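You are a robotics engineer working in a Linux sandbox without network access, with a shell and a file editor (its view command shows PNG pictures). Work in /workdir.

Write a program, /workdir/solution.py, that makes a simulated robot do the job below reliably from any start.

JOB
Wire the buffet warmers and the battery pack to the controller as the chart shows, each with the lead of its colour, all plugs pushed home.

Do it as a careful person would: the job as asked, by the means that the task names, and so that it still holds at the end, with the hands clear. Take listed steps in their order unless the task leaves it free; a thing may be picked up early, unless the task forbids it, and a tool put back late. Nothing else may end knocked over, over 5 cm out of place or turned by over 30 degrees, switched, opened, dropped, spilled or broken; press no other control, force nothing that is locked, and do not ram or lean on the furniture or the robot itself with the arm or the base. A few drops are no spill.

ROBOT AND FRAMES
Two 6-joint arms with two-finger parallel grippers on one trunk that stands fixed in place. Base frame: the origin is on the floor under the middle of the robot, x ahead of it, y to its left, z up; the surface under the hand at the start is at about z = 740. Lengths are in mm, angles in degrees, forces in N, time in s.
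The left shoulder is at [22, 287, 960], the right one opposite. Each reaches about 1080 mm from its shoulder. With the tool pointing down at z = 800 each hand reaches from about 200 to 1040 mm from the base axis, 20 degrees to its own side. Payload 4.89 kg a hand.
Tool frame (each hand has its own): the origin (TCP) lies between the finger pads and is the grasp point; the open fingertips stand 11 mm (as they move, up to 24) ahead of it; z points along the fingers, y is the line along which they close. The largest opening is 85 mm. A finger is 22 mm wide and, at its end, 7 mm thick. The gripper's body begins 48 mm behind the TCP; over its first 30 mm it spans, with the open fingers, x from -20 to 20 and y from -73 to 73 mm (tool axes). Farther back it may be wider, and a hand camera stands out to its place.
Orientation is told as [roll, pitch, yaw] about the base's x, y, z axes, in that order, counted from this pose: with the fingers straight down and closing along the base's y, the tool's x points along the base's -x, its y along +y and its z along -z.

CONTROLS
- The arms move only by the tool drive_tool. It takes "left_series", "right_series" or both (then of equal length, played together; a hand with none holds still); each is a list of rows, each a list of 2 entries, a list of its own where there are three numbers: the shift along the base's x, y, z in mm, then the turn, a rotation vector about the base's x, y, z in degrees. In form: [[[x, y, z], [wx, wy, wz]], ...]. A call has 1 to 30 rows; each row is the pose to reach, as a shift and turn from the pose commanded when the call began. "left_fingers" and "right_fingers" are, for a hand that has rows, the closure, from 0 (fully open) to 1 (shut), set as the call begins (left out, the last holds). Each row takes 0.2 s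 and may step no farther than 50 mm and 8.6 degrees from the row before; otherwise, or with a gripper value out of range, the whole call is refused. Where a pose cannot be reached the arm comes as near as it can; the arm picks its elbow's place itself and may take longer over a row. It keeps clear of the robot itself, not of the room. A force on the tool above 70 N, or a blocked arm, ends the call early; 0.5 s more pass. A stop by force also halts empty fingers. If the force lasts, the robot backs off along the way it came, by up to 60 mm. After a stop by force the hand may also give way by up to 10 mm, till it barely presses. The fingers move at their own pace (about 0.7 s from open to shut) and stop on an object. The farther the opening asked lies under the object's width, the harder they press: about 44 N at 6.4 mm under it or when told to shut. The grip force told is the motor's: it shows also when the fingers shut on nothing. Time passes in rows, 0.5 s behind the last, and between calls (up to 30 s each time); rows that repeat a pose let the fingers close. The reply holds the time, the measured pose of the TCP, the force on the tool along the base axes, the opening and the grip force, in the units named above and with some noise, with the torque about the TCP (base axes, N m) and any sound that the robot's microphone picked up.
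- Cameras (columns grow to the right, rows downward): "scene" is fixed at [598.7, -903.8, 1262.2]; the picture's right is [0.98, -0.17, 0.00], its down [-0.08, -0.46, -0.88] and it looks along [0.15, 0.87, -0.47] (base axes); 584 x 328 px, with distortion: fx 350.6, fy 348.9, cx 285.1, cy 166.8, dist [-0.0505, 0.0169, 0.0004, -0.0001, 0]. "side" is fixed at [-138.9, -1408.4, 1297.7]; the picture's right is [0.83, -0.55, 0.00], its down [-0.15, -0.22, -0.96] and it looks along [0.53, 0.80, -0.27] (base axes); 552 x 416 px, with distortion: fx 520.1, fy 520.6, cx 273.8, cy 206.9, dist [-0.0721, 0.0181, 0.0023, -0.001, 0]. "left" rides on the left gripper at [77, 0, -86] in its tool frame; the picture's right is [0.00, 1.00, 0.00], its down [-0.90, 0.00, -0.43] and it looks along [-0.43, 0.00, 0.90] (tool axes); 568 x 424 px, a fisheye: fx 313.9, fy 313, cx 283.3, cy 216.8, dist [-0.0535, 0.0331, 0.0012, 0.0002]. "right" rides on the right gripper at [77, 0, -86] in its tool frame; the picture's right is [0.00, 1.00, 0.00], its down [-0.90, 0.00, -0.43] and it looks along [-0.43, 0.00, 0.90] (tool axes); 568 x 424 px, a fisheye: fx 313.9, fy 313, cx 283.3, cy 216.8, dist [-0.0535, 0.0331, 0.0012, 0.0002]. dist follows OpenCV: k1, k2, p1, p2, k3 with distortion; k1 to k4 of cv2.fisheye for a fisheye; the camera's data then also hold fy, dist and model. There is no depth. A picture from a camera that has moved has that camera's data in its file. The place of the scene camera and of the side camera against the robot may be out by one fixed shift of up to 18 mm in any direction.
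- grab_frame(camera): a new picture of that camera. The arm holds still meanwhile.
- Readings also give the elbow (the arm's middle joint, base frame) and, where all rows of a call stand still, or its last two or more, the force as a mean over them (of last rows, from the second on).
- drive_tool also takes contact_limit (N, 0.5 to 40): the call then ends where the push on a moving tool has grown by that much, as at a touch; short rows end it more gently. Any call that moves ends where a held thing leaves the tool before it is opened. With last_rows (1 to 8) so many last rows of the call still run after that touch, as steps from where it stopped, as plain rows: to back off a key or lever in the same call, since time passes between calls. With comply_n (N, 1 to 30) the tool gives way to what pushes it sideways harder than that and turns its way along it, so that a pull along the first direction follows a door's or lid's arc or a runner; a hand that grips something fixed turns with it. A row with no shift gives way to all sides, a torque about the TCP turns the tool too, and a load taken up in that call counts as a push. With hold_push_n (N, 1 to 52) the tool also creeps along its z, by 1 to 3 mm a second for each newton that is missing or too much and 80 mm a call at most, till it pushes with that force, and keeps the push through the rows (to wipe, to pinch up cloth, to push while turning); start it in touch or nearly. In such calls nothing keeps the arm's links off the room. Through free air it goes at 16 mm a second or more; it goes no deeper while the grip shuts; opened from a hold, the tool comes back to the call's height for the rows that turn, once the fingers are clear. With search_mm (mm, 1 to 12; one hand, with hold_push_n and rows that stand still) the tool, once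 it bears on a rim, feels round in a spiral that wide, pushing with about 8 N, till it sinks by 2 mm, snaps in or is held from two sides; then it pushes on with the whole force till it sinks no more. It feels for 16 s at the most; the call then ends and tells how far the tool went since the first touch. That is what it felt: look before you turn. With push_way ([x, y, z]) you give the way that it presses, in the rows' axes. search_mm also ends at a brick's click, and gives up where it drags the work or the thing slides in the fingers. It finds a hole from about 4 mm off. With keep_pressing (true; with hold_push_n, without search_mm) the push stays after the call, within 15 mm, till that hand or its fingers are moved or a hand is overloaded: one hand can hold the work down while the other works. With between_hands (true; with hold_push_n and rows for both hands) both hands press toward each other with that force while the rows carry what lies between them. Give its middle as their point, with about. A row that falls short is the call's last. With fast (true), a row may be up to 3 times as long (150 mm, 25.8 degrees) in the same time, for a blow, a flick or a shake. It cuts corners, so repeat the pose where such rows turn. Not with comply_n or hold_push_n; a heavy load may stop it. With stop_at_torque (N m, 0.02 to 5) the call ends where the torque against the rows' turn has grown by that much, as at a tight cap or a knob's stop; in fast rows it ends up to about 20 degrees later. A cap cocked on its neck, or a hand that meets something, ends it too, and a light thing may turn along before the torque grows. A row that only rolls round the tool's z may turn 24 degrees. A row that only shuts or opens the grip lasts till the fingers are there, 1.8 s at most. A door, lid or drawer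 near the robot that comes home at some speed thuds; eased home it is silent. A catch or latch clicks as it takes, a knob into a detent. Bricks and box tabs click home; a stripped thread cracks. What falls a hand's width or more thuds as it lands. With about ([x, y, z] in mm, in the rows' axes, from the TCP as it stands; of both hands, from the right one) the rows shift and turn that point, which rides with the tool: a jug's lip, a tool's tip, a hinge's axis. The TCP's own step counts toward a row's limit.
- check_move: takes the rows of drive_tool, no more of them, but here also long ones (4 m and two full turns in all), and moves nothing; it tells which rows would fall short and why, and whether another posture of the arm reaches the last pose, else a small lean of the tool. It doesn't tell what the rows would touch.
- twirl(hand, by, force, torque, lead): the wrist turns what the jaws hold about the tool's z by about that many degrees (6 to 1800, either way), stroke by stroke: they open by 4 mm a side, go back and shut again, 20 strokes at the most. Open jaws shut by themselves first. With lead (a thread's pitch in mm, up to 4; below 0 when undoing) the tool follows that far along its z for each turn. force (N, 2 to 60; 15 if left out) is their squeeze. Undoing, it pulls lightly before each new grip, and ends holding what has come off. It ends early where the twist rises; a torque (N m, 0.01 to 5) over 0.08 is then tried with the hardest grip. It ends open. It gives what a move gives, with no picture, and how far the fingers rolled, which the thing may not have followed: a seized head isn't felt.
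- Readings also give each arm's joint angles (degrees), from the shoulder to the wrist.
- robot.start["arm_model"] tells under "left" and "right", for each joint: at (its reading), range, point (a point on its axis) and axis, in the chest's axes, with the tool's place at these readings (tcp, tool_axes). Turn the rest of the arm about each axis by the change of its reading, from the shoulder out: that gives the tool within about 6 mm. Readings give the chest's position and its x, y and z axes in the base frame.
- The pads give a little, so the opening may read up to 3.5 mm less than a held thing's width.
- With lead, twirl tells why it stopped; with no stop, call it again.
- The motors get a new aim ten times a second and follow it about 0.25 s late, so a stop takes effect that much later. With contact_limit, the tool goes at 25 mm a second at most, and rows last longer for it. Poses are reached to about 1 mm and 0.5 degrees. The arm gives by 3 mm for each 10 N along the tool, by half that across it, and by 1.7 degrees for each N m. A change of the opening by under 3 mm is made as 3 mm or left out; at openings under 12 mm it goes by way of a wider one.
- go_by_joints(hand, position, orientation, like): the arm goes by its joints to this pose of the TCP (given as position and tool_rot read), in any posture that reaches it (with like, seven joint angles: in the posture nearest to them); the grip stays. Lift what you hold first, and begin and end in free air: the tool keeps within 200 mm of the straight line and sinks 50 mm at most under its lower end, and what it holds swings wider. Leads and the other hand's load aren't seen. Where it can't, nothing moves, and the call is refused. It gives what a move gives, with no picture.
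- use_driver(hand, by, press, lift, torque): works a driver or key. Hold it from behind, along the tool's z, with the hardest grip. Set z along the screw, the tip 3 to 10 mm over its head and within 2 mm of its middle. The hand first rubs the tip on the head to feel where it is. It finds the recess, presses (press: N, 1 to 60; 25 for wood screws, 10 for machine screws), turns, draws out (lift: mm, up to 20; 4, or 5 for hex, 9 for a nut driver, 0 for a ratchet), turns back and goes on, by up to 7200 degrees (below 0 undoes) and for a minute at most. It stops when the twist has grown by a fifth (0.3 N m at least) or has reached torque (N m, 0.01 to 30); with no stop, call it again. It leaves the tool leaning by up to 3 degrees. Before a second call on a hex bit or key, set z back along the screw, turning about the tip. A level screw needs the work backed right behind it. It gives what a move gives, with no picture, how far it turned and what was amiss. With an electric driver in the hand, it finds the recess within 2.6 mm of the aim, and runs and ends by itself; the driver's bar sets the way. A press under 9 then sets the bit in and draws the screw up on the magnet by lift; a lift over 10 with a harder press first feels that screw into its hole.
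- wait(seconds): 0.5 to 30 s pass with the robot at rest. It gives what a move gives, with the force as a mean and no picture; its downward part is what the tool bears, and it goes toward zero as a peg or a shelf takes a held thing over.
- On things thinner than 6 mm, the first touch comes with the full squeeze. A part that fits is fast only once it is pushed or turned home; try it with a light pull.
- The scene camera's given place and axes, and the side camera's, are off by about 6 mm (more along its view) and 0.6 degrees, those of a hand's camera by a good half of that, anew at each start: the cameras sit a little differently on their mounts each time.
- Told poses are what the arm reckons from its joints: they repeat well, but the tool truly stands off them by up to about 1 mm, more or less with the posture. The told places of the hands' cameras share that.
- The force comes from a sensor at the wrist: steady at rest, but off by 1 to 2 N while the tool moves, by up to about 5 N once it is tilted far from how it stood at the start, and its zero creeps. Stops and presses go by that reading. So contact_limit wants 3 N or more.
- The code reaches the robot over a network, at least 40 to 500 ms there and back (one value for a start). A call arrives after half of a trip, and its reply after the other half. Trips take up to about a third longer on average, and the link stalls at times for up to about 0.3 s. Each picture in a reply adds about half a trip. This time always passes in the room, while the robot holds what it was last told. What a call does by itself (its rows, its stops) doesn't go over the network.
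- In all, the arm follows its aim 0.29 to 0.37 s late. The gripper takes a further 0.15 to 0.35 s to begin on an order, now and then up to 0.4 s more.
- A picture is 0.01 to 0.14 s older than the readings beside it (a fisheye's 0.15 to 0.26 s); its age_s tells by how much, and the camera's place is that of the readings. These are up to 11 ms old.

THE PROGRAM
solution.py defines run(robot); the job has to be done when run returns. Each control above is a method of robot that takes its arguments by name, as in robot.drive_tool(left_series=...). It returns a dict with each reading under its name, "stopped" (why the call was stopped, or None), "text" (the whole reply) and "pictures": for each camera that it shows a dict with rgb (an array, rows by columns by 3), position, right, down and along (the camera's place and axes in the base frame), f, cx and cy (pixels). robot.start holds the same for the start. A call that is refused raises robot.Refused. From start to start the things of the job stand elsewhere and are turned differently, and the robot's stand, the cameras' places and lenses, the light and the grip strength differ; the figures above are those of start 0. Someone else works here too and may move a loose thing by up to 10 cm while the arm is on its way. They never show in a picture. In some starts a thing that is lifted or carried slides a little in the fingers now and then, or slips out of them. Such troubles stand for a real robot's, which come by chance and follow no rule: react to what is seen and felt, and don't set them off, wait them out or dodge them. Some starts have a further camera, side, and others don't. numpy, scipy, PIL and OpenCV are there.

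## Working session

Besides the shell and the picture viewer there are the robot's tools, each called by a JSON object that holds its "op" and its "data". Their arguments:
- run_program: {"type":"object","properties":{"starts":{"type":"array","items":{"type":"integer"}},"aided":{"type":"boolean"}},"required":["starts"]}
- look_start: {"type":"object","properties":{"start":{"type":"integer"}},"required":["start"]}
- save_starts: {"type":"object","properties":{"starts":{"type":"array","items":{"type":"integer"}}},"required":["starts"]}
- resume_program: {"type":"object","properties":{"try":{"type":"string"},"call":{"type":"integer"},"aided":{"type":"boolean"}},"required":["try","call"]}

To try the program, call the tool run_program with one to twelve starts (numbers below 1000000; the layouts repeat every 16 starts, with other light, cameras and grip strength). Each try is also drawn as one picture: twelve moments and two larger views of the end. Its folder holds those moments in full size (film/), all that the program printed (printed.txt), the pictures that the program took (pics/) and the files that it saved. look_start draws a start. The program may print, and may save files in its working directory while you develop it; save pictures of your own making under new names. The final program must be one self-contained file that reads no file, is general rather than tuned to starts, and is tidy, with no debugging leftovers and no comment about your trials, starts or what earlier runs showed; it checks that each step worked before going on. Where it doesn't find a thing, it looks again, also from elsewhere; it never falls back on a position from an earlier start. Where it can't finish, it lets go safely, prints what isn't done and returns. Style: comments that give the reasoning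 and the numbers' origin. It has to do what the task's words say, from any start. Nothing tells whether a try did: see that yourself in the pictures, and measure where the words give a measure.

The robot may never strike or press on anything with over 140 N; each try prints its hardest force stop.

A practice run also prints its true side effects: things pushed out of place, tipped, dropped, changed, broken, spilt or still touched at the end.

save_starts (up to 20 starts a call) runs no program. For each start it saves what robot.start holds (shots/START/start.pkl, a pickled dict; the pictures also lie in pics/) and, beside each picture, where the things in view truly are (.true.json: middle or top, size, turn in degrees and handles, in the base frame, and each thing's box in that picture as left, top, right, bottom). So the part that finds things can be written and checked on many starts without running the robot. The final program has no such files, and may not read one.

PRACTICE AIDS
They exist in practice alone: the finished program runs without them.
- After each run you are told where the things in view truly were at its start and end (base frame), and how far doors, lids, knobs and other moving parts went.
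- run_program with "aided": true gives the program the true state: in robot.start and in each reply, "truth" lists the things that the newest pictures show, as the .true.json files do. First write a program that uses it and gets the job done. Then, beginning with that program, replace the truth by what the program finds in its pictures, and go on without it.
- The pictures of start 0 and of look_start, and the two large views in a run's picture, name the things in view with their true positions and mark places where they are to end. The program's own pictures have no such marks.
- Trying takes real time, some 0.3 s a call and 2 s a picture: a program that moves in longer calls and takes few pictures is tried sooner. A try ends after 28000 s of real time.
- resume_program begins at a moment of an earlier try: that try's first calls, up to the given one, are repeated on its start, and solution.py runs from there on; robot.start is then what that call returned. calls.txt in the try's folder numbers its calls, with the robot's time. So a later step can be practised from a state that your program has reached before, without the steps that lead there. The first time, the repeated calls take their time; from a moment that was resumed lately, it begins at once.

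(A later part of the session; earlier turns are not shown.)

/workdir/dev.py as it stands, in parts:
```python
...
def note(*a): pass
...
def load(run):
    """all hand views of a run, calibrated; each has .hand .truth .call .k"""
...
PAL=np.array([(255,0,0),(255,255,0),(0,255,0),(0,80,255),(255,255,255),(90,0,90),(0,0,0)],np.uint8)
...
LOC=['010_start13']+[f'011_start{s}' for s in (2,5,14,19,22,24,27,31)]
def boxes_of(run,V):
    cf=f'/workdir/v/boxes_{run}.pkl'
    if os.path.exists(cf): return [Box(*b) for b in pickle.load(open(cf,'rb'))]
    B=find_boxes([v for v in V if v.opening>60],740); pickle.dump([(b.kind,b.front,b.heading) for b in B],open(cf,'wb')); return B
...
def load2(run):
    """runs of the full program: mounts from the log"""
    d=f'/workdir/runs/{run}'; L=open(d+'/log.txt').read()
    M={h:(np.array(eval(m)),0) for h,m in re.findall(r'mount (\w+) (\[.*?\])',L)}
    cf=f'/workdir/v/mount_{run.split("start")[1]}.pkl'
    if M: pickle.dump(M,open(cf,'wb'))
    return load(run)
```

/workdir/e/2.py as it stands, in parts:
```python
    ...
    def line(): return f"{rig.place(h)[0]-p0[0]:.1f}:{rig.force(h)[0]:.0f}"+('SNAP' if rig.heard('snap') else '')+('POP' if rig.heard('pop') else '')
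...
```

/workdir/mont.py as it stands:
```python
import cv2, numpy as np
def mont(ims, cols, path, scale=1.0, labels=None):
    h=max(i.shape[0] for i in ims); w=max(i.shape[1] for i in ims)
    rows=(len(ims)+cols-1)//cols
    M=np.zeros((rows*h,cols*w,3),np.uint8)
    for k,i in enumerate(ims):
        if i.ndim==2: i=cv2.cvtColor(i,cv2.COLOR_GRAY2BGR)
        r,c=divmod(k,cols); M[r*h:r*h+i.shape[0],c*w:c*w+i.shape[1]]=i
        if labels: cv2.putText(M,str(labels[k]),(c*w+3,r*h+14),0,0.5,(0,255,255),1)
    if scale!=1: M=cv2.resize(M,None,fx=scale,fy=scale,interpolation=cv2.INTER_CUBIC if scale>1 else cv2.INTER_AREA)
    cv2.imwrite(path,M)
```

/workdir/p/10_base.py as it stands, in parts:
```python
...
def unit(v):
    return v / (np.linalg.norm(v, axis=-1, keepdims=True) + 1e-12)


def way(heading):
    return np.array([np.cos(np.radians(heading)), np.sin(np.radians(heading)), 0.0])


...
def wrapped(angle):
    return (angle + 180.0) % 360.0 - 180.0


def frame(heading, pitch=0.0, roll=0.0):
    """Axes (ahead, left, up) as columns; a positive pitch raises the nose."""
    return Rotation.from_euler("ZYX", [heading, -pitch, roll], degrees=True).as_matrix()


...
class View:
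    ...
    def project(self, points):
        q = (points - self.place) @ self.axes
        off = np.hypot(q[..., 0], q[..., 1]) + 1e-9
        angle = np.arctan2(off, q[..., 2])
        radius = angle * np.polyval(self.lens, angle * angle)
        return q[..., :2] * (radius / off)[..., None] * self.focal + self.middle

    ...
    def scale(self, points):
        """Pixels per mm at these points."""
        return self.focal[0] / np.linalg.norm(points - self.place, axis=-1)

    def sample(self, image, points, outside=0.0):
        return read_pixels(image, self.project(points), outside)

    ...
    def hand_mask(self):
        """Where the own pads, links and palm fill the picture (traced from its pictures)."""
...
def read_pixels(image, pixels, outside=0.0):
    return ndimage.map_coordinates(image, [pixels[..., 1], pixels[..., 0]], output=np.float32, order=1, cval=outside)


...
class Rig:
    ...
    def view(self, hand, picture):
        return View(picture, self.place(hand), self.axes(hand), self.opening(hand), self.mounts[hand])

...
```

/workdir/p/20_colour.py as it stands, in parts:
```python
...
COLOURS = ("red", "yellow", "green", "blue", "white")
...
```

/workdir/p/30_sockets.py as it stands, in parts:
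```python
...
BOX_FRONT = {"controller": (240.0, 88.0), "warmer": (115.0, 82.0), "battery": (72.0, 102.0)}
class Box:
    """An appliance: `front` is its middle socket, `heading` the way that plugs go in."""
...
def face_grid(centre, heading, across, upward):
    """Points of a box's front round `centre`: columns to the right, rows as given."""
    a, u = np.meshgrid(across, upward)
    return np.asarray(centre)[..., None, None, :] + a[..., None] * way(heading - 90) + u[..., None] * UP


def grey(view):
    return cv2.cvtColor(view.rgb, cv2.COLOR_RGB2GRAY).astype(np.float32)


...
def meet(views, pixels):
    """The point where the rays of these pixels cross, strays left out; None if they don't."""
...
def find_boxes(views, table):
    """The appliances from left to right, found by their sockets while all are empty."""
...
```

View /workdir/v/a.png

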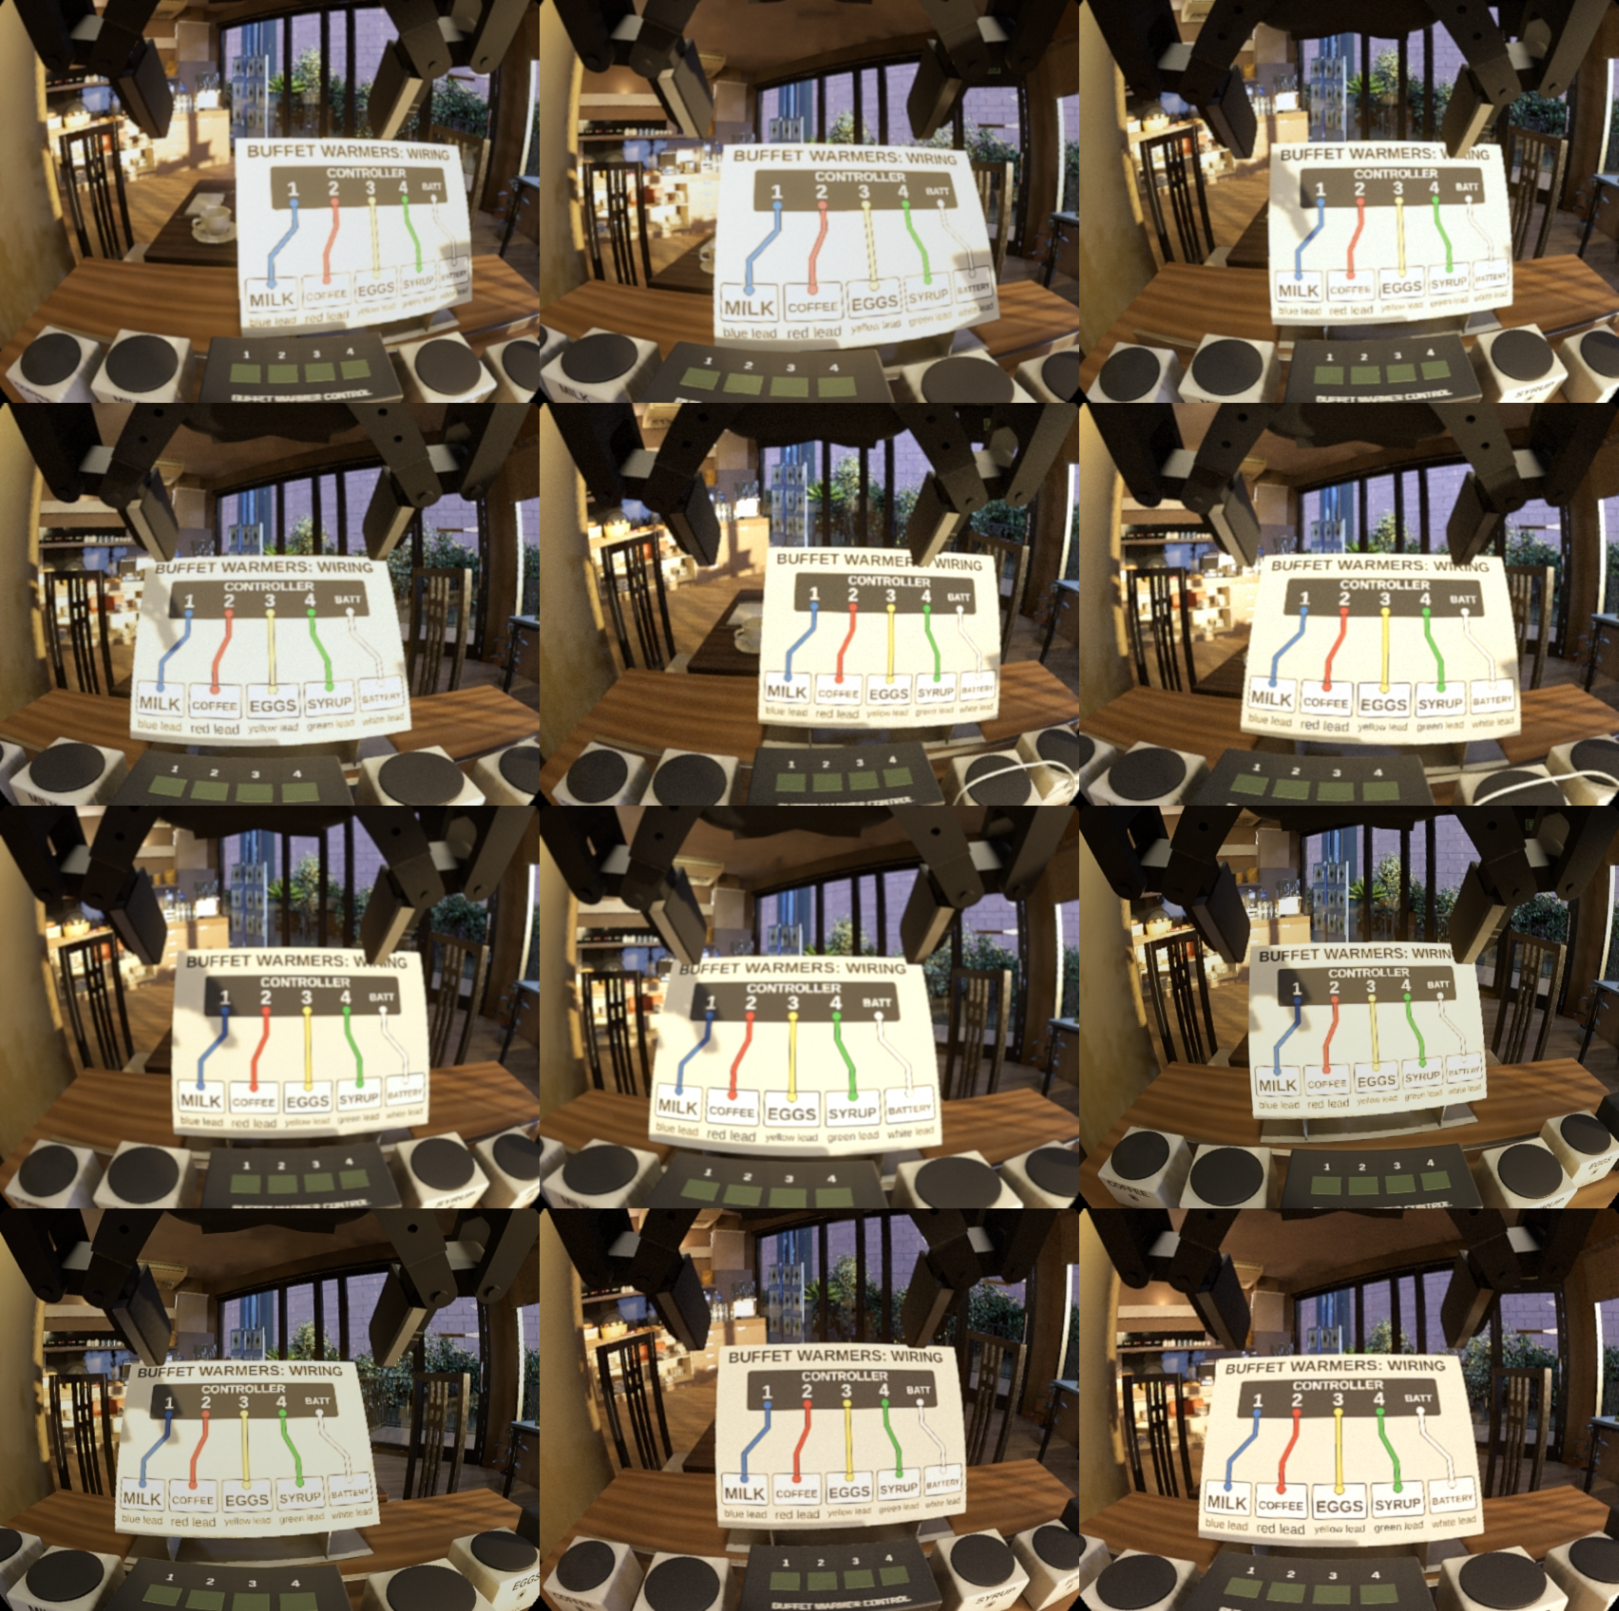

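```bash
cd /workdir && cat > t16.py <<'E'
from dev import *
ims=[]
for run in LOC:
    V,calls,rig=load(run); B=boxes_of(run,V); C=B[2]
    sift=cv2.SIFT_create(); F=[sift.detectAndCompute(cv2.cvtColor(v.rgb,cv2.COLOR_RGB2GRAY),None) for v in V[14:16]]
    P=[]
    for a,b in cv2.BFMatcher().knnMatch(F[0][1],F[1][1],k=2):
        if a.distance<0.7*b.distance:
            p=meet(V[14:16],[np.array(F[0][0][a.queryIdx].pt),np.array(F[1][0][a.trainIdx].pt)])
            if p is not None and 1000<p[0]<1400 and 850<p[2]<1150 and abs(p[1])<300: P.append(p)
    P=np.array(P); A=np.c_[np.ones(len(P)),P[:,1],P[:,2]-950]
    r=least_squares(lambda c:A@c-P[:,0],[1150,0,0.5],loss='cauchy',f_scale=3).x
    print(run,C.front,len(P),r[0].round(),np.degrees(np.arctan(r[1:])),np.percentile(P,[2,98],axis=0).T.round().tolist())
E
python t16.py
```

```text
010_start13 [849.4 -21.2 782.2] 132 1074.0 [-5.8 30. ] [[1018.0, 1153.0], [-290.0, 41.0], [855.0, 1053.0]]
011_start2 [899.   81.  780.9] 155 1164.0 [-2.8 30.5] [[1099.0, 1221.0], [-113.0, 226.0], [854.0, 1050.0]]
011_start5 [849.4 -21.1 781.6] 176 1117.0 [ 4.7 30.3] [[1045.0, 1176.0], [-278.0, 74.0], [852.0, 1051.0]]
011_start14 [899.   79.8 782.2] 192 1145.0 [-0.4 30.1] [[1085.0, 1204.0], [-89.0, 239.0], [851.0, 1052.0]]
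011_start19 [821.3  30.5 781.8] 134 1126.0 [-6.4 30.2] [[1050.0, 1187.0], [-107.0, 219.0], [852.0, 1053.0]]
011_start22 [900.3 -70.6 781.3] 180 1158.0 [-1.6 30. ] [[1100.0, 1221.0], [-241.0, 90.0], [852.0, 1053.0]]
011_start24 [825.8  25.9 781.6] 133 1124.0 [-4.8 30.1] [[1051.0, 1183.0], [-60.0, 252.0], [853.0, 1053.0]]
011_start27 [898.6 -70.9 781.5] 143 1170.0 [ 8.2 30.6] [[1104.0, 1235.0], [-170.0, 152.0], [853.0, 1052.0]]
011_start31 [900.2  29.5 782.4] 166 1166.0 [ 3.3 30.1] [[1108.0, 1233.0], [-118.0, 217.0], [853.0, 1054.0]]
```

```bash
cd /workdir && cat > p/50_chart.py <<'E'


# ---------------------------------------------------------------- the chart
# The board leans back by 30 degrees behind the controller. From each port, drawn on a
# dark bar, a line of the lead's colour runs down to a label. Sizes are in mm on the board.

CHART_PLACE = np.array([265.0, 0.0, 170.0])     # roughly, from the controller's middle socket
CHART_UP = frame(0.0, 60.0)[:, 0]
INKS = {"red": 5.0, "yellow": 52.0, "green": 125.0, "blue": 215.0}     # hues in degrees


def chart_lines(board):
    """For each coloured line its port (0 to 4 from the left) and its lower end; None if one doesn't show."""
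    paper = cv2.morphologyEx(board, cv2.MORPH_CLOSE, np.ones((1, 25), np.uint8))
    hue, vivid, _ = cv2.split(cv2.cvtColor(cv2.GaussianBlur((board + 10) / (paper + 10), (0, 0), 1.0), cv2.COLOR_RGB2HSV))
    light = paper.min(2)
    patches, _ = ndimage.label(cv2.morphologyEx(np.uint8(light > 0.55 * np.percentile(light, 90)), cv2.MORPH_OPEN, np.ones((5, 5), np.uint8)))
    on_paper = patches == 1 + np.argmax(np.bincount(patches.ravel(), minlength=2)[1:])
    on_board = cv2.fillConvexPoly(np.zeros(light.shape, np.uint8), cv2.convexHull(np.argwhere(on_paper)[:, ::-1]), 1) > 0
    lines = {}
    for colour, ink in INKS.items():
        strokes, count = ndimage.label(on_board & (abs(wrapped(hue - ink)) < 28) & (vivid > 0.12))
        rows = [np.any((strokes == k) & on_paper, 1).sum() for k in range(1, count + 1)]
        if max(rows, default=0) < 40:
            return None
        lines[colour] = np.argwhere(strokes == 1 + np.argmax(rows))[:, ::-1]
    chart_lines.dbg = on_paper, lines  # note
    return lines


def board_picture(view, controller):
    across, upward = np.meshgrid(np.arange(-340.0, 340.0), np.arange(200.0, -200.0, -1))
    pixels = view.project(controller.front + CHART_PLACE + across[..., None] * way(-90) + upward[..., None] * CHART_UP)
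    return np.dstack([read_pixels(channel, pixels) for channel in cv2.split(view.rgb)])
E
cat > t16.py <<'E'
from dev import *
ims=[]
for run in LOC:
    V,calls,rig=load(run); B=boxes_of(run,V); C=B[2]
    for v in V[14:16]:
        b=board_picture(v,C); t=time.time(); L=chart_lines(b); print(time.time()-t,end=' ')
        im=b[...,::-1].astype(np.uint8).copy()
        if L:
            op,lines=chart_lines.dbg
            im[~op]//=2
            for c,p in lines.items(): im[p[:,1],p[:,0]]=PAL[COLOURS.index(c)][::-1]
        ims.append(im)
mont(ims,4,'v/a.png',0.62)
E
python t16.py
```

```text
0.05830979347229004 0.054594993591308594 0.051866769790649414 0.05440235137939453 0.05847311019897461 0.06350135803222656 0.051561832427978516 0.05875205993652344 0.05416154861450195 0.062307119369506836 0.056948184967041016 0.0593719482421875 0.05681943893432617 0.06397891044616699 0.06478357315063477 0.07185864448547363 0.06642603874206543 0.0779275894165039 
```

View /workdir/v/a.png

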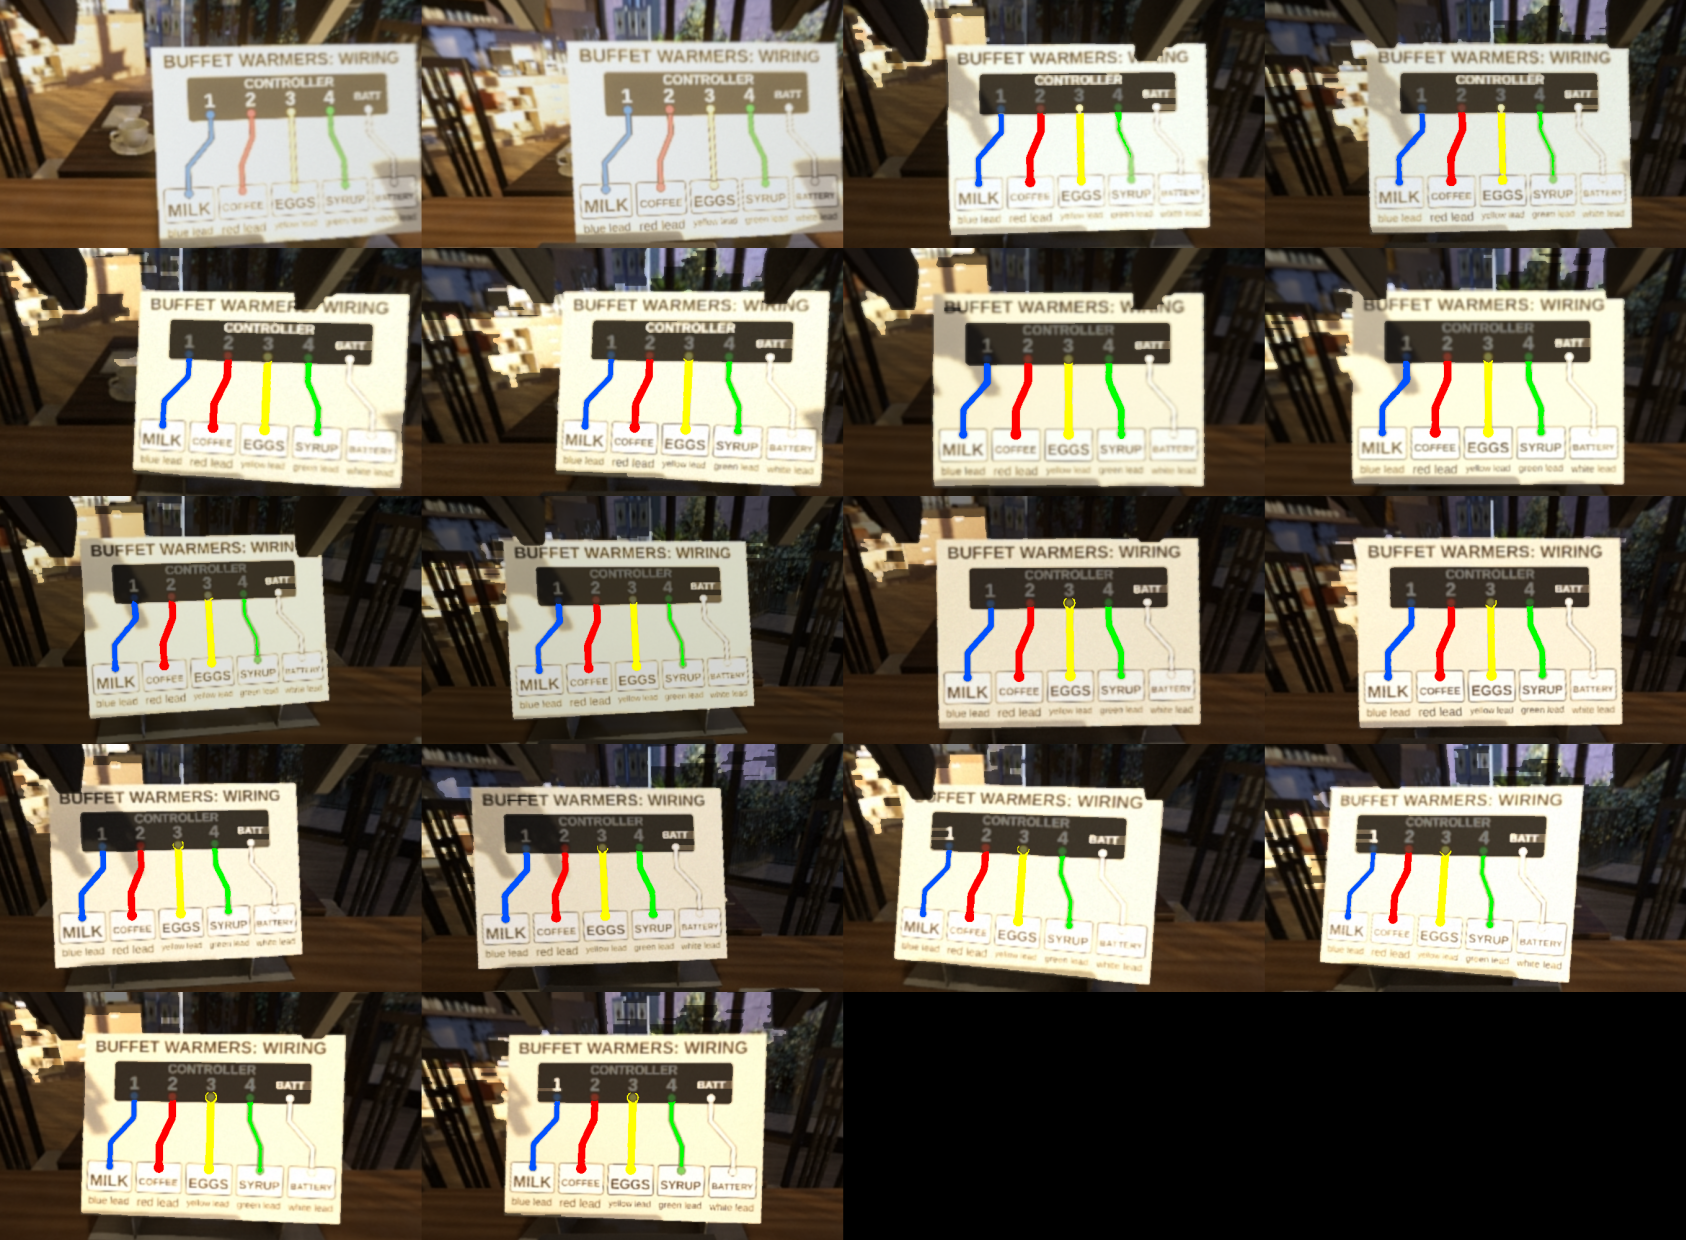

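```bash
cd /workdir && cat > t16.py <<'E'
from dev import *
V,calls,rig=load('011_start14'); B=boxes_of('011_start14',V); C=B[2]
C2=Box('controller',(1145-265,80,782),0)
b=board_picture(V[15],C2); im=cv2.resize(b[...,::-1].astype(np.uint8),None,fx=2,fy=2,interpolation=cv2.INTER_CUBIC)
for x in range(0,680,20):
    cv2.line(im,(2*x,0),(2*x,800),(255,0,255) if x%100==0 else (200,200,0),1); cv2.putText(im,str(x),(2*x,12),0,0.35,(0,255,255))
for y in range(0,400,20):
    cv2.line(im,(0,2*y),(1360,2*y),(255,0,255) if y%100==0 else (200,200,0),1); cv2.putText(im,str(y),(0,2*y),0,0.35,(0,255,255))
rows=[]
for run in LOC:
    V,calls,rig=load(run); B=boxes_of(run,V); row=[]
    for box in B:
        if box.kind=='controller': continue
        g=face_grid(box.front,box.heading,np.arange(-68,68,0.5),np.arange(40,0,-0.5))
        def q(v):
            d=unit(box.front-v.place); return v.scale(box.front)*(d@way(box.heading))*(v.sample(np.uint8(v.hand_mask()),g[20:60,40:-40],1).max()==0)
        v=max(V[:14],key=q); row.append(np.dstack([v.sample(c,g) for c in cv2.split(v.rgb)])[...,::-1].astype(np.uint8))
    rows.append(np.hstack(row))
cv2.imwrite('v/a.png',np.vstack([im]+rows))
E
python t16.py
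```

```text
(no output)
```

View /workdir/v/a.png

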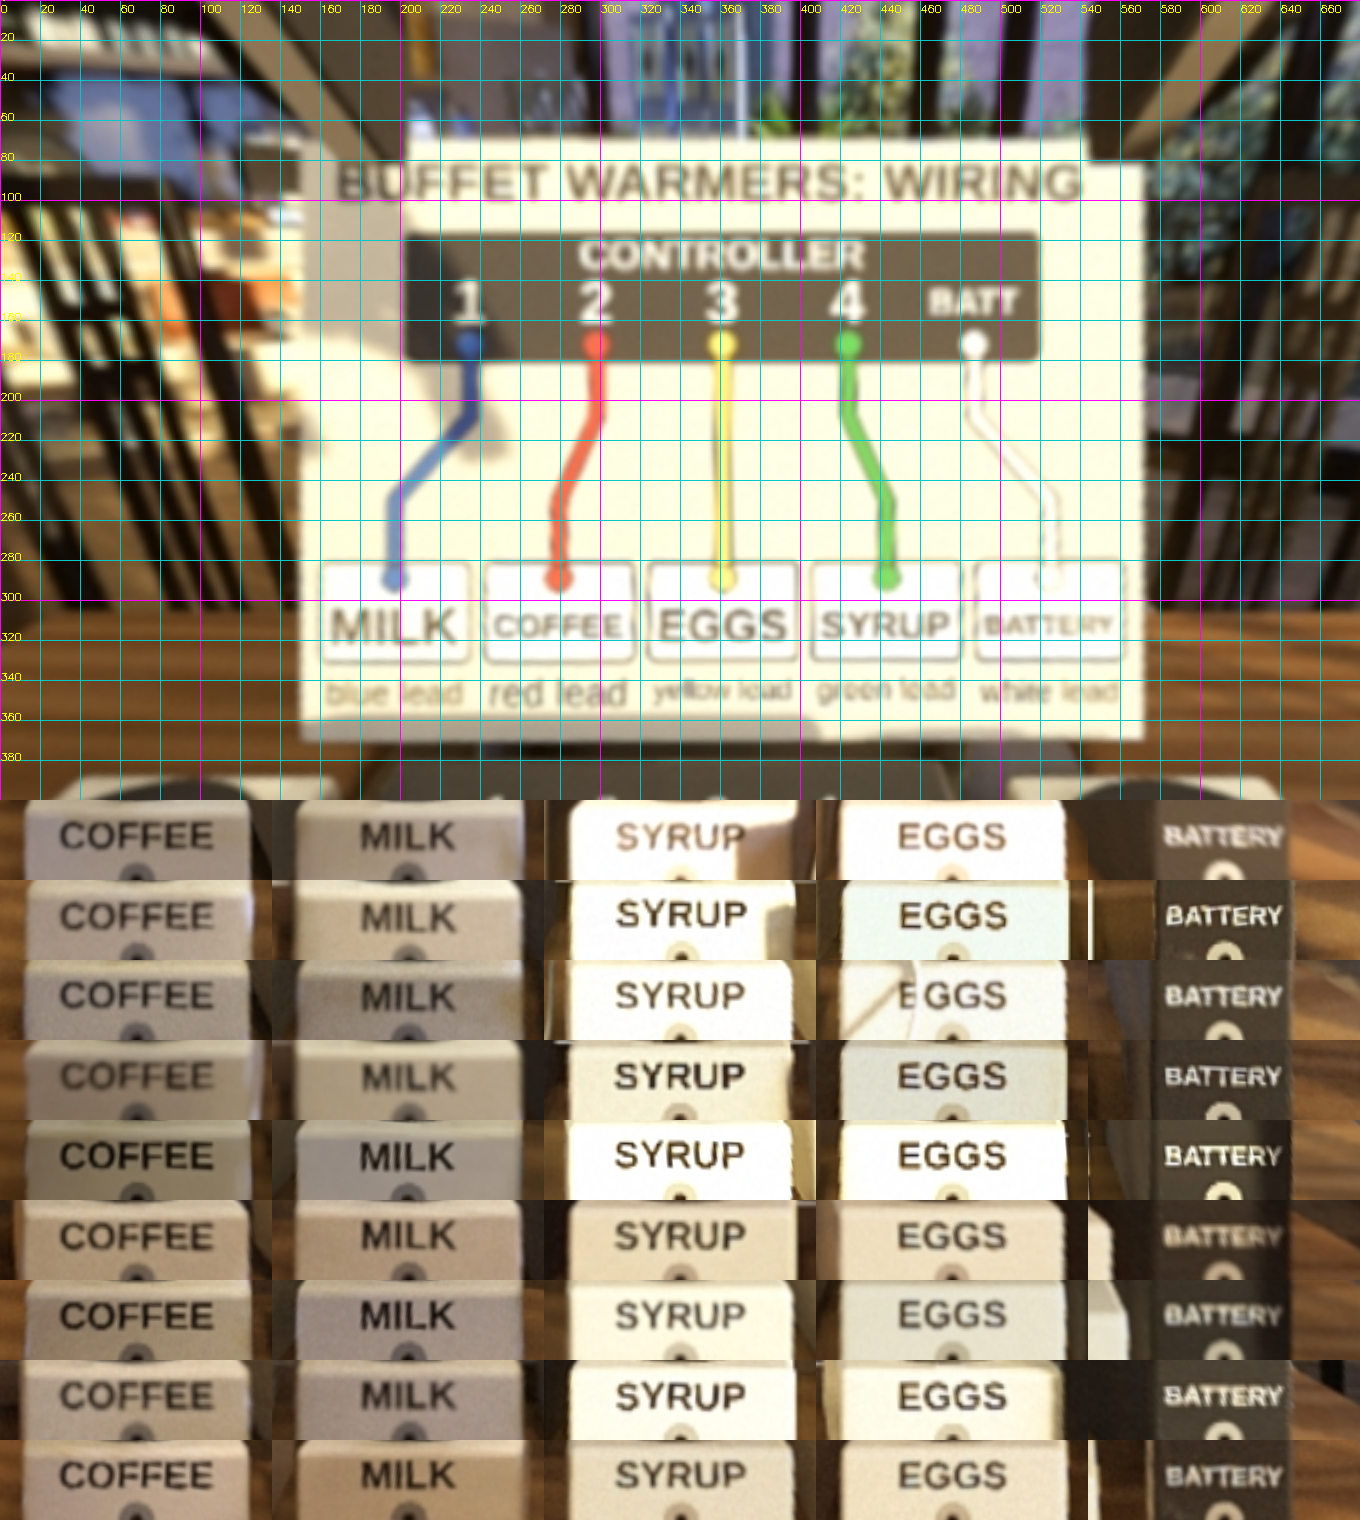

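```bash
cd /workdir && cat > p/50_chart.py <<'E'


# ---------------------------------------------------------------- the chart
# The board leans back by 30 degrees behind the controller. From each of the five ports,
# drawn on a dark bar, a line in a lead's colour runs down to one of five labels.
# Sizes in mm from the middle of the board, measured in a rectified picture of it.

CHART_HEIGHT = 195.0        # of its middle over the table
CHART_HALF_SIZE = (210.0, 150.0)
BAR_HALF_WIDTH, BAR_HEIGHTS = 159.0, (39.0, 104.0)
LINE_TOPS = [(63.0 * k, 28.0) for k in range(-2, 3)]
LINE_ENDS = [(82.0 * k, -48.0) for k in range(-2, 3)]
LABEL_HEIGHT = -93.0
NAME_HEIGHT = 22.0          # of a box's name over its socket
# Each ink's share of the paper's red, green and blue, in the order of COLOURS.
INKS = np.array([(1.0, 0.45, 0.4), (1.0, 0.95, 0.55), (0.5, 0.85, 0.45), (0.45, 0.6, 0.9), (1.0, 1.0, 1.0)])


def board_grid(middle, heading, across, upward):
    a, u = np.meshgrid(across, upward)
    return middle + a[..., None] * way(heading - 90) + u[..., None] * frame(heading, 60.0)[:, 0]


def find_board(view, controller, table):
    """The board's middle and heading at which the picture is most like a dark bar on paper, and that likeness."""
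    image = cv2.GaussianBlur(np.log(grey(view) + 20), (0, 0), 1.0)
    middle, heading = np.r_[controller.front[:2] + (265.0, 0.0), table + CHART_HEIGHT], 0.0
    for cell, slack, depths, turns in ((5.0, (200, 30), range(-100, 101, 20), range(-20, 21, 5)),
                                       (2.0, (16, 16), range(-15, 16, 5), range(-4, 5, 2))):
        across, upward = (np.arange(10 - half, half - 9, cell) for half in CHART_HALF_SIZE)
        model = 1 - np.float32(np.outer((upward > BAR_HEIGHTS[0]) & (upward < BAR_HEIGHTS[1]), abs(across) < BAR_HALF_WIDTH))
        across, upward = (np.arange(10 - half - more, half + more - 9, cell) for half, more in zip(CHART_HALF_SIZE, slack))
        trials = []
        for depth, turn in itertools.product(depths, turns):
            centre = middle + depth * way(heading)
            likeness = cv2.matchTemplate(view.sample(image, board_grid(centre, heading + turn, across, upward), 3.0),
                                         model, cv2.TM_CCOEFF_NORMED)
            _, best, _, corner = cv2.minMaxLoc(likeness)
            trials.append((board_grid(centre, heading + turn, *(cell * np.array(corner) - slack))[0, 0], heading + turn, best))
        middle, heading, best = max(trials, key=lambda trial: trial[2])
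    return middle, heading, best


def best_pairing(scores):
    """For each row its column, no column twice, and the lead over the next best pairing."""
    ranked = sorted((scores[range(len(scores)), order].sum(), order) for order in itertools.permutations(range(len(scores))))
    return ranked[-1][1], ranked[-1][0] - ranked[-2][0]


def ink_likeness(view, middle, heading, spots):
    """How like each ink (rows) the line at each spot of the board (columns) is."""
    tints = []
    for across, upward in spots:
        strip = board_grid(middle, heading, across + np.arange(-18.0, 19.0), upward + np.arange(-5.0, 6.0))
        profile = np.log([view.sample(channel, strip).mean(0) + 10 for channel in cv2.split(view.rgb)]).T
        profile -= profile.mean(1, keepdims=True)       # a shadow changes the brightness, hardly the tint
        profile = ndimage.uniform_filter1d(profile - np.median(profile, 0), 3, axis=0)[12:-12]
        tints.append(max(profile, key=np.linalg.norm))
    return unit(np.log(INKS) - np.log(INKS).mean(1, keepdims=True)) @ np.array(tints).T


def print_on(patch):
    """Dark strokes in a patch of 2 cells per mm, without its shading."""
    return np.log((cv2.morphologyEx(patch, cv2.MORPH_CLOSE, np.ones((17, 17), np.uint8)) + 20) / (patch + 20))


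def name_on(box, views):
    """The print over the box's socket, from the picture that shows it best."""
    half = min(BOX_FRONT[box.kind][0] / 2 - 3, 44.0)
    grid = face_grid(box.front, box.heading, np.arange(-half, half, 0.5), NAME_HEIGHT + np.arange(-10.0, 10.0, 0.5))
    view = max(views, key=lambda v: v.scale(box.front) * (unit(box.front - v.place) @ way(box.heading))
               * (1 - v.sample(np.uint8(v.hand_mask()), grid[::8, ::8], 1).max()))
    patch = view.sample(grey(view), grid)
    return cv2.copyMakeBorder(print_on(patch if box.kind == "warmer" else 255 - patch), 8, 8, 40, 40, cv2.BORDER_CONSTANT)


def name_likeness(view, middle, heading, names):
    """How like each label (rows) each box's name (columns) is. The type is the same, its size is not."""
    likeness = np.zeros((len(LINE_ENDS), len(names)))
    for row, (across, _) in enumerate(LINE_ENDS):
        grid = board_grid(middle, heading, across + np.arange(-42.0, 42.0, 0.5), LABEL_HEIGHT + np.arange(-18.0, 18.0, 0.5))
        label = print_on(view.sample(grey(view), grid))
        for (column, name), size in itertools.product(enumerate(names), np.geomspace(0.75, 1.45, 24)):
            word = cv2.GaussianBlur(cv2.resize(name, None, fx=size, fy=size), (0, 0), 1.5)
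            word = cv2.getRectSubPix(word, (140, 42), (word.shape[1] / 2, word.shape[0] / 2))
            likeness[row, column] = max(likeness[row, column], cv2.matchTemplate(label, word, cv2.TM_CCOEFF_NORMED).max())
    return likeness


def read_chart(chart_views, controller, names, table):
    """For each colour its port, counted from the left, and its box's place in `names`; None while in doubt."""
    tops, ends, labels = np.zeros((3, 5, 5))
    for view in chart_views:
        middle, heading, likeness = find_board(view, controller, table)
        note('board', middle, heading, likeness * 100)
        if likeness > 0.5:
            tops += ink_likeness(view, middle, heading, LINE_TOPS)
            ends += ink_likeness(view, middle, heading, LINE_ENDS)
            labels += name_likeness(view, middle, heading, names)
    (port_of, label_of, box_of), leads = zip(*map(best_pairing, (tops, ends, labels)))
    note('chart', port_of, label_of, box_of, np.array(leads) * 100, np.round(labels.max(1) * 100))
    if min(leads) > 0.1:
        return {colour: (port_of[k], box_of[label_of[k]]) for k, colour in enumerate(COLOURS)}
    return None
E
cat > t16.py <<'E'
import dev
from dev import *
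dev.note=lambda *a: print('  ',*[np.round(x,1) if isinstance(x,(float,np.ndarray)) else x for x in a],end='')
for run in LOC:
    V,calls,rig=load(run); B=boxes_of(run,V); C=B[2]
    names=[name_on(b,V[:14]) for b in B if b is not C]
    for v in V[14:16]:
        t=time.time(); r=read_chart([v],C,names,740); print(' ',round(time.time()-t,1))
V,calls,rig=load2('012_start0'); B=find_boxes(V[:16],740); C=B[2]; names=[name_on(b,V[:16]) for b in B if b is not C]
for v in V[14:16]+V[2:4]:
    r=read_chart([v],C,names,740); print()
print(r)
E
python t16.py
```

```text
   board [1089.3 -145.4  933.3] 5.0 81.8   chart (1, 2, 3, 0, 4) (1, 2, 3, 0, 4) (1, 0, 3, 2, 4) [11.6  9.9 23.5] [93. 81. 88. 77. 66.]  0.8
   board [1089.6 -140.2  935. ] 2.0 80.5   chart (1, 2, 3, 0, 4) (1, 2, 3, 0, 4) (1, 0, 3, 2, 4) [11.6 10.4 25.9] [85. 87. 57. 66. 68.]  0.7
   board [1152.7   40.   932.4] 2.0 80.7   chart (1, 2, 3, 0, 4) (1, 2, 3, 0, 4) (1, 0, 3, 2, 4) [16.8 15.9 47.2] [94. 81. 93. 82. 76.]  0.7
   board [1151.8   38.5  933.3] 3.0 84.0   chart (1, 2, 3, 0, 4) (1, 2, 3, 0, 4) (1, 0, 3, 2, 4) [17.6 12.8 50.6] [93. 90. 94. 88. 82.]  0.7
   board [1096.2 -107.9  934.1] -5.0 82.9   chart (1, 2, 3, 0, 4) (1, 2, 3, 0, 4) (1, 0, 3, 2, 4) [27.3 26.4 47.7] [94. 84. 89. 79. 84.]  0.7
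   board [1098.6 -107.7  933.3] -6.0 82.5   chart (1, 2, 3, 0, 4) (1, 2, 3, 0, 4) (1, 0, 3, 2, 4) [30.1 26.5 60.5] [95. 89. 89. 88. 89.]  0.7
   board [1134.5   61.8  935.9] 0.0 79.8   chart (1, 2, 3, 0, 4) (1, 2, 3, 0, 4) (1, 0, 3, 2, 4) [30.9 30.  47.5] [92. 89. 90. 81. 82.]  0.7
   board [1134.    60.8  935. ] 0.0 81.6   chart (1, 2, 3, 0, 4) (1, 2, 3, 0, 4) (1, 0, 3, 2, 4) [32.1 30.9 60.5] [91. 94. 94. 92. 87.]  0.7
   board [1155.7   42.9  920.3] 8.0 73.5   chart (1, 4, 3, 0, 2) (1, 2, 3, 0, 4) (1, 4, 2, 3, 0) [0.1 0.2 0.3] [77. 32. 33. 27. 33.]  0.7
   board [1111.9   25.9  935. ] 10.0 80.3   chart (1, 2, 3, 0, 4) (1, 2, 3, 0, 4) (1, 0, 3, 2, 4) [19.4 19.8 56.6] [92. 86. 91. 87. 80.]  0.7
   board [1151.   -96.6  935.9] 2.0 85.7   chart (1, 2, 3, 0, 4) (1, 2, 3, 0, 4) (1, 0, 3, 2, 4) [34.1 33.7 65.3] [94. 90. 95. 86. 86.]  0.7
   board [1150.8  -95.6  935.9] 2.0 85.3   chart (1, 2, 3, 0, 4) (1, 2, 3, 0, 4) (1, 0, 3, 2, 4) [35.5 35.4 61.6] [94. 93. 93. 91. 84.]  0.7
   board [1111.7   79.2  935.9] 5.0 79.4   chart (1, 2, 3, 0, 4) (1, 2, 3, 0, 4) (1, 0, 3, 2, 4) [33.6 30.1 58.4] [95. 87. 93. 91. 84.]  0.7
   board [1103.8   76.5  937.6] 6.0 80.7   chart (1, 2, 3, 0, 4) (1, 2, 3, 0, 4) (1, 0, 3, 2, 4) [33.7 30.2 57.9] [94. 92. 93. 94. 82.]  0.7
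   board [1161.8  -22.5  933.3] -5.0 81.0   chart (1, 2, 3, 0, 4) (1, 2, 3, 0, 4) (1, 0, 3, 2, 4) [31.7 30.1 52.6] [88. 81. 84. 87. 83.]  0.7
   board [1163.2  -18.6  935. ] -7.0 87.0   chart (1, 2, 3, 0, 4) (1, 2, 3, 0, 4) (1, 0, 3, 2, 4) [31.8 32.5 55.4] [92. 88. 92. 93. 88.]  0.7
   board [1161.4   30.8  936.7] -3.0 85.5   chart (1, 2, 3, 0, 4) (1, 2, 3, 0, 4) (1, 0, 3, 2, 4) [32.8 31.9 54.8] [95. 87. 94. 91. 84.]  0.7
   board [1157.1   33.4  937.6] -5.0 85.1   chart (1, 2, 3, 0, 4) (1, 2, 3, 0, 4) (1, 0, 3, 2, 4) [37.9 32.  62. ] [96. 92. 90. 94. 89.]  0.7
   board [1142.4    5.   935. ] 7.0 86.1   chart (1, 2, 3, 0, 4) (1, 2, 3, 0, 4) (1, 0, 3, 2, 4) [20.3 18.2 41.9] [91. 75. 82. 64. 72.]
   board [1171.2   10.6  933.3] -3.0 77.8   chart (1, 2, 3, 4, 0) (1, 2, 3, 0, 4) (1, 0, 3, 4, 2) [3.9 0.8 3.9] [26. 38. 64. 57. 54.]
   board [1320.5   72.7  944.5] -24.0 60.8   chart (0, 3, 4, 1, 2) (3, 4, 2, 1, 0) (1, 2, 4, 3, 0) [0.1 0.1 0.8] [29. 26. 62. 30. 57.]
   board [1281.5  -79.7  969.6] -24.0 48.8   chart (4, 3, 2, 1, 0) (4, 3, 2, 1, 0) (4, 3, 2, 1, 0) [0. 0. 0.] [0. 0. 0. 0. 0.]
None
```

```bash
cd /workdir && python - <<'E'
s=open('p/50_chart.py').read()
s=s.replace('''((5.0, (200, 30), range(-100, 101, 20), range(-20, 21, 5)),
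                                       (2.0, (16, 16), range(-15, 16, 5), range(-4, 5, 2)))''','''((4.0, (200, 4), range(-110, 111, 10), range(-20, 21, 4)),
                                       (2.0, (16, 4), range(-12, 13, 4), range(-4, 5, 2)))''')
s=s.replace('''        middle, heading, likeness = find_board(view, controller, table)
        note('board', middle, heading, likeness * 100)
        if likeness > 0.5:
            tops += ink_likeness(view, middle, heading, LINE_TOPS)
            ends += ink_likeness(view, middle, heading, LINE_ENDS)
            labels += name_likeness(view, middle, heading, names)
''','''        middle, heading = find_board(view, controller, table)
        likeness = name_likeness(view, middle, heading, names)
        note('board', middle, heading, likeness.max(1) * 100)
        if likeness.max(1).mean() > 0.65:       # else the board was not where it seemed
            tops += ink_likeness(view, middle, heading, LINE_TOPS)
            ends += ink_likeness(view, middle, heading, LINE_ENDS)
            labels += likeness
''')
s=s.replace(", np.round(labels.max(1) * 100))",")").replace("min(leads) > 0.1","min(leads) > 0.06")
s=s.replace('''        middle, heading, best = max(trials, key=lambda trial: trial[2])
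    return middle, heading, best''','''        middle, heading, _ = max(trials, key=lambda trial: trial[2])
    return middle, heading''').replace("a dark bar on paper, and that likeness.","a dark bar on paper.")
open('p/50_chart.py','w').write(s)
E
python t16.py
```

```text
   board [1090.1 -144.4  933.3] 4.0 [92.6 81.1 86.8 76.1 65.8]   chart (1, 2, 3, 0, 4) (1, 2, 3, 0, 4) (1, 0, 3, 2, 4) [11.5  9.5 24.2]  1.1
   board [1090.4 -137.2  935. ] 0.0 [43.3 56.7 56.9 47.9 61.1]   chart (4, 3, 2, 1, 0) (4, 3, 2, 1, 0) (4, 3, 2, 1, 0) [0. 0. 0.]  1.1
   board [1149.7   41.3  933.3] 2.0 [93.5 80.4 92.2 82.1 75.8]   chart (1, 2, 3, 0, 4) (1, 2, 3, 0, 4) (1, 0, 3, 2, 4) [17.  15.7 46. ]  1.1
   board [1149.9   41.3  933.3] 2.0 [92.2 89.4 95.1 87.3 81.6]   chart (1, 2, 3, 0, 4) (1, 2, 3, 0, 4) (1, 0, 3, 2, 4) [17.5 12.5 51.5]  1.1
   board [1104.2 -109.2  931.5] -6.0 [94.2 82.9 88.3 79.8 83.8]   chart (1, 2, 3, 0, 4) (1, 2, 3, 0, 4) (1, 0, 3, 2, 4) [27.4 26.5 49. ]  1.2
   board [1101.4 -107.1  933.3] -6.0 [95.  89.6 89.9 88.7 88.9]   chart (1, 2, 3, 0, 4) (1, 2, 3, 0, 4) (1, 0, 3, 2, 4) [30.  26.6 60.4]  1.0
   board [1138.    59.8  935. ] 0.0 [92.4 89.1 89.8 81.2 81.8]   chart (1, 2, 3, 0, 4) (1, 2, 3, 0, 4) (1, 0, 3, 2, 4) [31.  30.2 46.6]  1.1
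   board [1138.1   57.8  935. ] 2.0 [90.3 92.7 93.1 91.3 87.5]   chart (1, 2, 3, 0, 4) (1, 2, 3, 0, 4) (1, 0, 3, 2, 4) [32.2 31.1 58.4]  1.0
   board [1119.3   32.7  933.3] 6.0 [94.8 82.  92.2 84.6 79.6]   chart (1, 2, 3, 0, 4) (1, 2, 3, 0, 4) (1, 0, 3, 2, 4) [20.8 18.7 52.8]  1.0
   board [1113.1   26.   935. ] 10.0 [93.1 85.9 90.8 87.7 80.2]   chart (1, 2, 3, 0, 4) (1, 2, 3, 0, 4) (1, 0, 3, 2, 4) [19.3 20.  56.4]  1.0
   board [1150.5  -96.6  936.7] 2.0 [94.3 90.3 94.6 86.2 86.3]   chart (1, 2, 3, 0, 4) (1, 2, 3, 0, 4) (1, 0, 3, 2, 4) [34.3 33.9 64.8]  1.0
   board [1150.3  -96.6  936.7] 2.0 [93.3 92.4 92.6 91.1 86.3]   chart (1, 2, 3, 0, 4) (1, 2, 3, 0, 4) (1, 0, 3, 2, 4) [35.5 35.6 64. ]  1.0
   board [1108.6   78.1  936.7] 6.0 [94.9 87.1 92.3 91.  83.4]   chart (1, 2, 3, 0, 4) (1, 2, 3, 0, 4) (1, 0, 3, 2, 4) [33.6 29.8 57.7]  1.0
   board [1106.4   76.4  936.7] 6.0 [93.9 91.2 93.9 93.8 83. ]   chart (1, 2, 3, 0, 4) (1, 2, 3, 0, 4) (1, 0, 3, 2, 4) [33.7 30.5 58.2]  1.0
   board [1163.8  -19.8  933.3] -6.0 [90.3 82.7 90.3 88.7 83.8]   chart (1, 2, 3, 0, 4) (1, 2, 3, 0, 4) (1, 0, 3, 2, 4) [31.9 30.3 54.4]  1.1
   board [1159.5  -18.5  935. ] -8.0 [91.9 87.5 93.2 94.1 87.9]   chart (1, 2, 3, 0, 4) (1, 2, 3, 0, 4) (1, 0, 3, 2, 4) [32.2 32.9 57.1]  1.0
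   board [1160.3   29.1  936.7] -2.0 [95.8 85.9 93.5 90.5 83.9]   chart (1, 2, 3, 0, 4) (1, 2, 3, 0, 4) (1, 0, 3, 2, 4) [32.9 31.7 55.6]  1.0
   board [1160.3   29.1  936.7] -2.0 [95.1 91.9 91.1 93.7 89.3]   chart (1, 2, 3, 0, 4) (1, 2, 3, 0, 4) (1, 0, 3, 2, 4) [38.  31.1 59.7]  1.0
   board [1140.9    4.9  935. ] 8.0 [92.7 75.5 81.9 63.8 71.6]   chart (1, 2, 3, 0, 4) (1, 2, 3, 0, 4) (1, 0, 3, 2, 4) [20.2 18.3 40.3]
   board [1173.6   10.5  933.3] -2.0 [25.4 36.2 70.8 57.6 54.6]   chart (4, 3, 2, 1, 0) (4, 3, 2, 1, 0) (4, 3, 2, 1, 0) [0. 0. 0.]
   board [1325.1   71.2  941.9] -24.0 [25.7 37.  62.4 29.6 56.7]   chart (4, 3, 2, 1, 0) (4, 3, 2, 1, 0) (4, 3, 2, 1, 0) [0. 0. 0.]
   board [1165.9 -115.6  941.9] -24.0 [28.2 26.1 47.2 58.  41.6]   chart (4, 3, 2, 1, 0) (4, 3, 2, 1, 0) (4, 3, 2, 1, 0) [0. 0. 0.]
None
```

```bash
cd /workdir && python - <<'E'
s=open('p/50_chart.py').read()
s=s.replace("CHART_HALF_SIZE = (210.0, 150.0)","PAPER = (200.0, 124.0)      # half of the width and height that nothing hides")
s=s.replace("(np.arange(10 - half, half - 9, cell) for half in CHART_HALF_SIZE)","(np.arange(-half, half + 1, cell) for half in PAPER)")
s=s.replace("(np.arange(10 - half - more, half + more - 9, cell) for half, more in zip(CHART_HALF_SIZE, slack))","(np.arange(-half, half + 1, cell) for half in np.add(PAPER, slack))")
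s=s.replace("(2.0, (16, 4), range(-12, 13, 4), range(-4, 5, 2))","(2.0, (16, 4), range(-12, 13, 4), range(-6, 7, 2))")
open('p/50_chart.py','w').write(s)
E
python t16.py | cut -c1-75
```

```text
   board [1083.3 -146.9  935. ] 6.0 [92.6 82.1 88.9 76.2 67. ]   chart (1, 
   board [1086.9 -143.2  935. ] 4.0 [89.8 92.  92.7 82.7 72. ]   chart (1, 
   board [1149.7   41.3  933.3] 2.0 [93.5 80.4 92.2 82.1 75.8]   chart (1, 
   board [1150.    37.3  933.3] 4.0 [92.8 89.5 93.5 88.  81.8]   chart (1, 
   board [1101.1 -111.1  933.3] -4.0 [94.4 83.8 89.3 78.3 83.9]   chart (1,
   board [1101.4 -107.1  933.3] -6.0 [95.  89.6 89.9 88.7 88.9]   chart (1,
   board [1130.6   58.3  936.7] 2.0 [89.9 86.8 88.8 78.9 81.1]   chart (1, 
   board [1135.6   57.9  935. ] 2.0 [90.3 91.9 93.3 90.8 87.4]   chart (1, 
   board [1112.3   32.2  935. ] 6.0 [94.9 83.  91.6 84.2 78.7]   chart (1, 
   board [1113.1   26.   935. ] 10.0 [93.1 85.9 90.8 87.7 80.2]   chart (1,
   board [1153.5  -96.6  935. ] 2.0 [93.7 90.3 94.3 86.2 86.5]   chart (1, 
   board [1155.1  -95.9  935. ] 2.0 [92.5 92.9 92.5 91.4 84.3]   chart (1, 
   board [1108.6   80.2  936.7] 4.0 [94.6 87.  92.6 90.7 83.5]   chart (1, 
   board [1106.4   76.4  936.7] 6.0 [93.9 91.2 93.9 93.8 83. ]   chart (1, 
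   board [1161.1  -17.4  935. ] -8.0 [91.5 84.5 93.8 91.1 83.2]   chart (1,
   board [1159.5  -18.5  935. ] -8.0 [91.9 87.5 93.2 94.1 87.9]   chart (1,
   board [1160.3   29.1  936.7] -2.0 [95.8 85.9 93.5 90.5 83.9]   chart (1,
   board [1160.3   29.5  936.7] -2.0 [95.3 91.8 91.3 94.1 89.5]   chart (1,
   board [1140.9    4.9  935. ] 8.0 [92.7 75.5 81.9 63.8 71.6]   chart (1, 
   board [1173.6   10.5  933.3] -2.0 [25.4 36.2 70.8 57.6 54.6]   chart (4,
   board [1325.    71.2  941.9] -26.0 [23.9 34.7 62.6 30.4 55.1]   chart (4
   board [1153.1 -112.5  941.9] -26.0 [30.7 24.8 54.1 58.5 42.3]   chart (4
None
```

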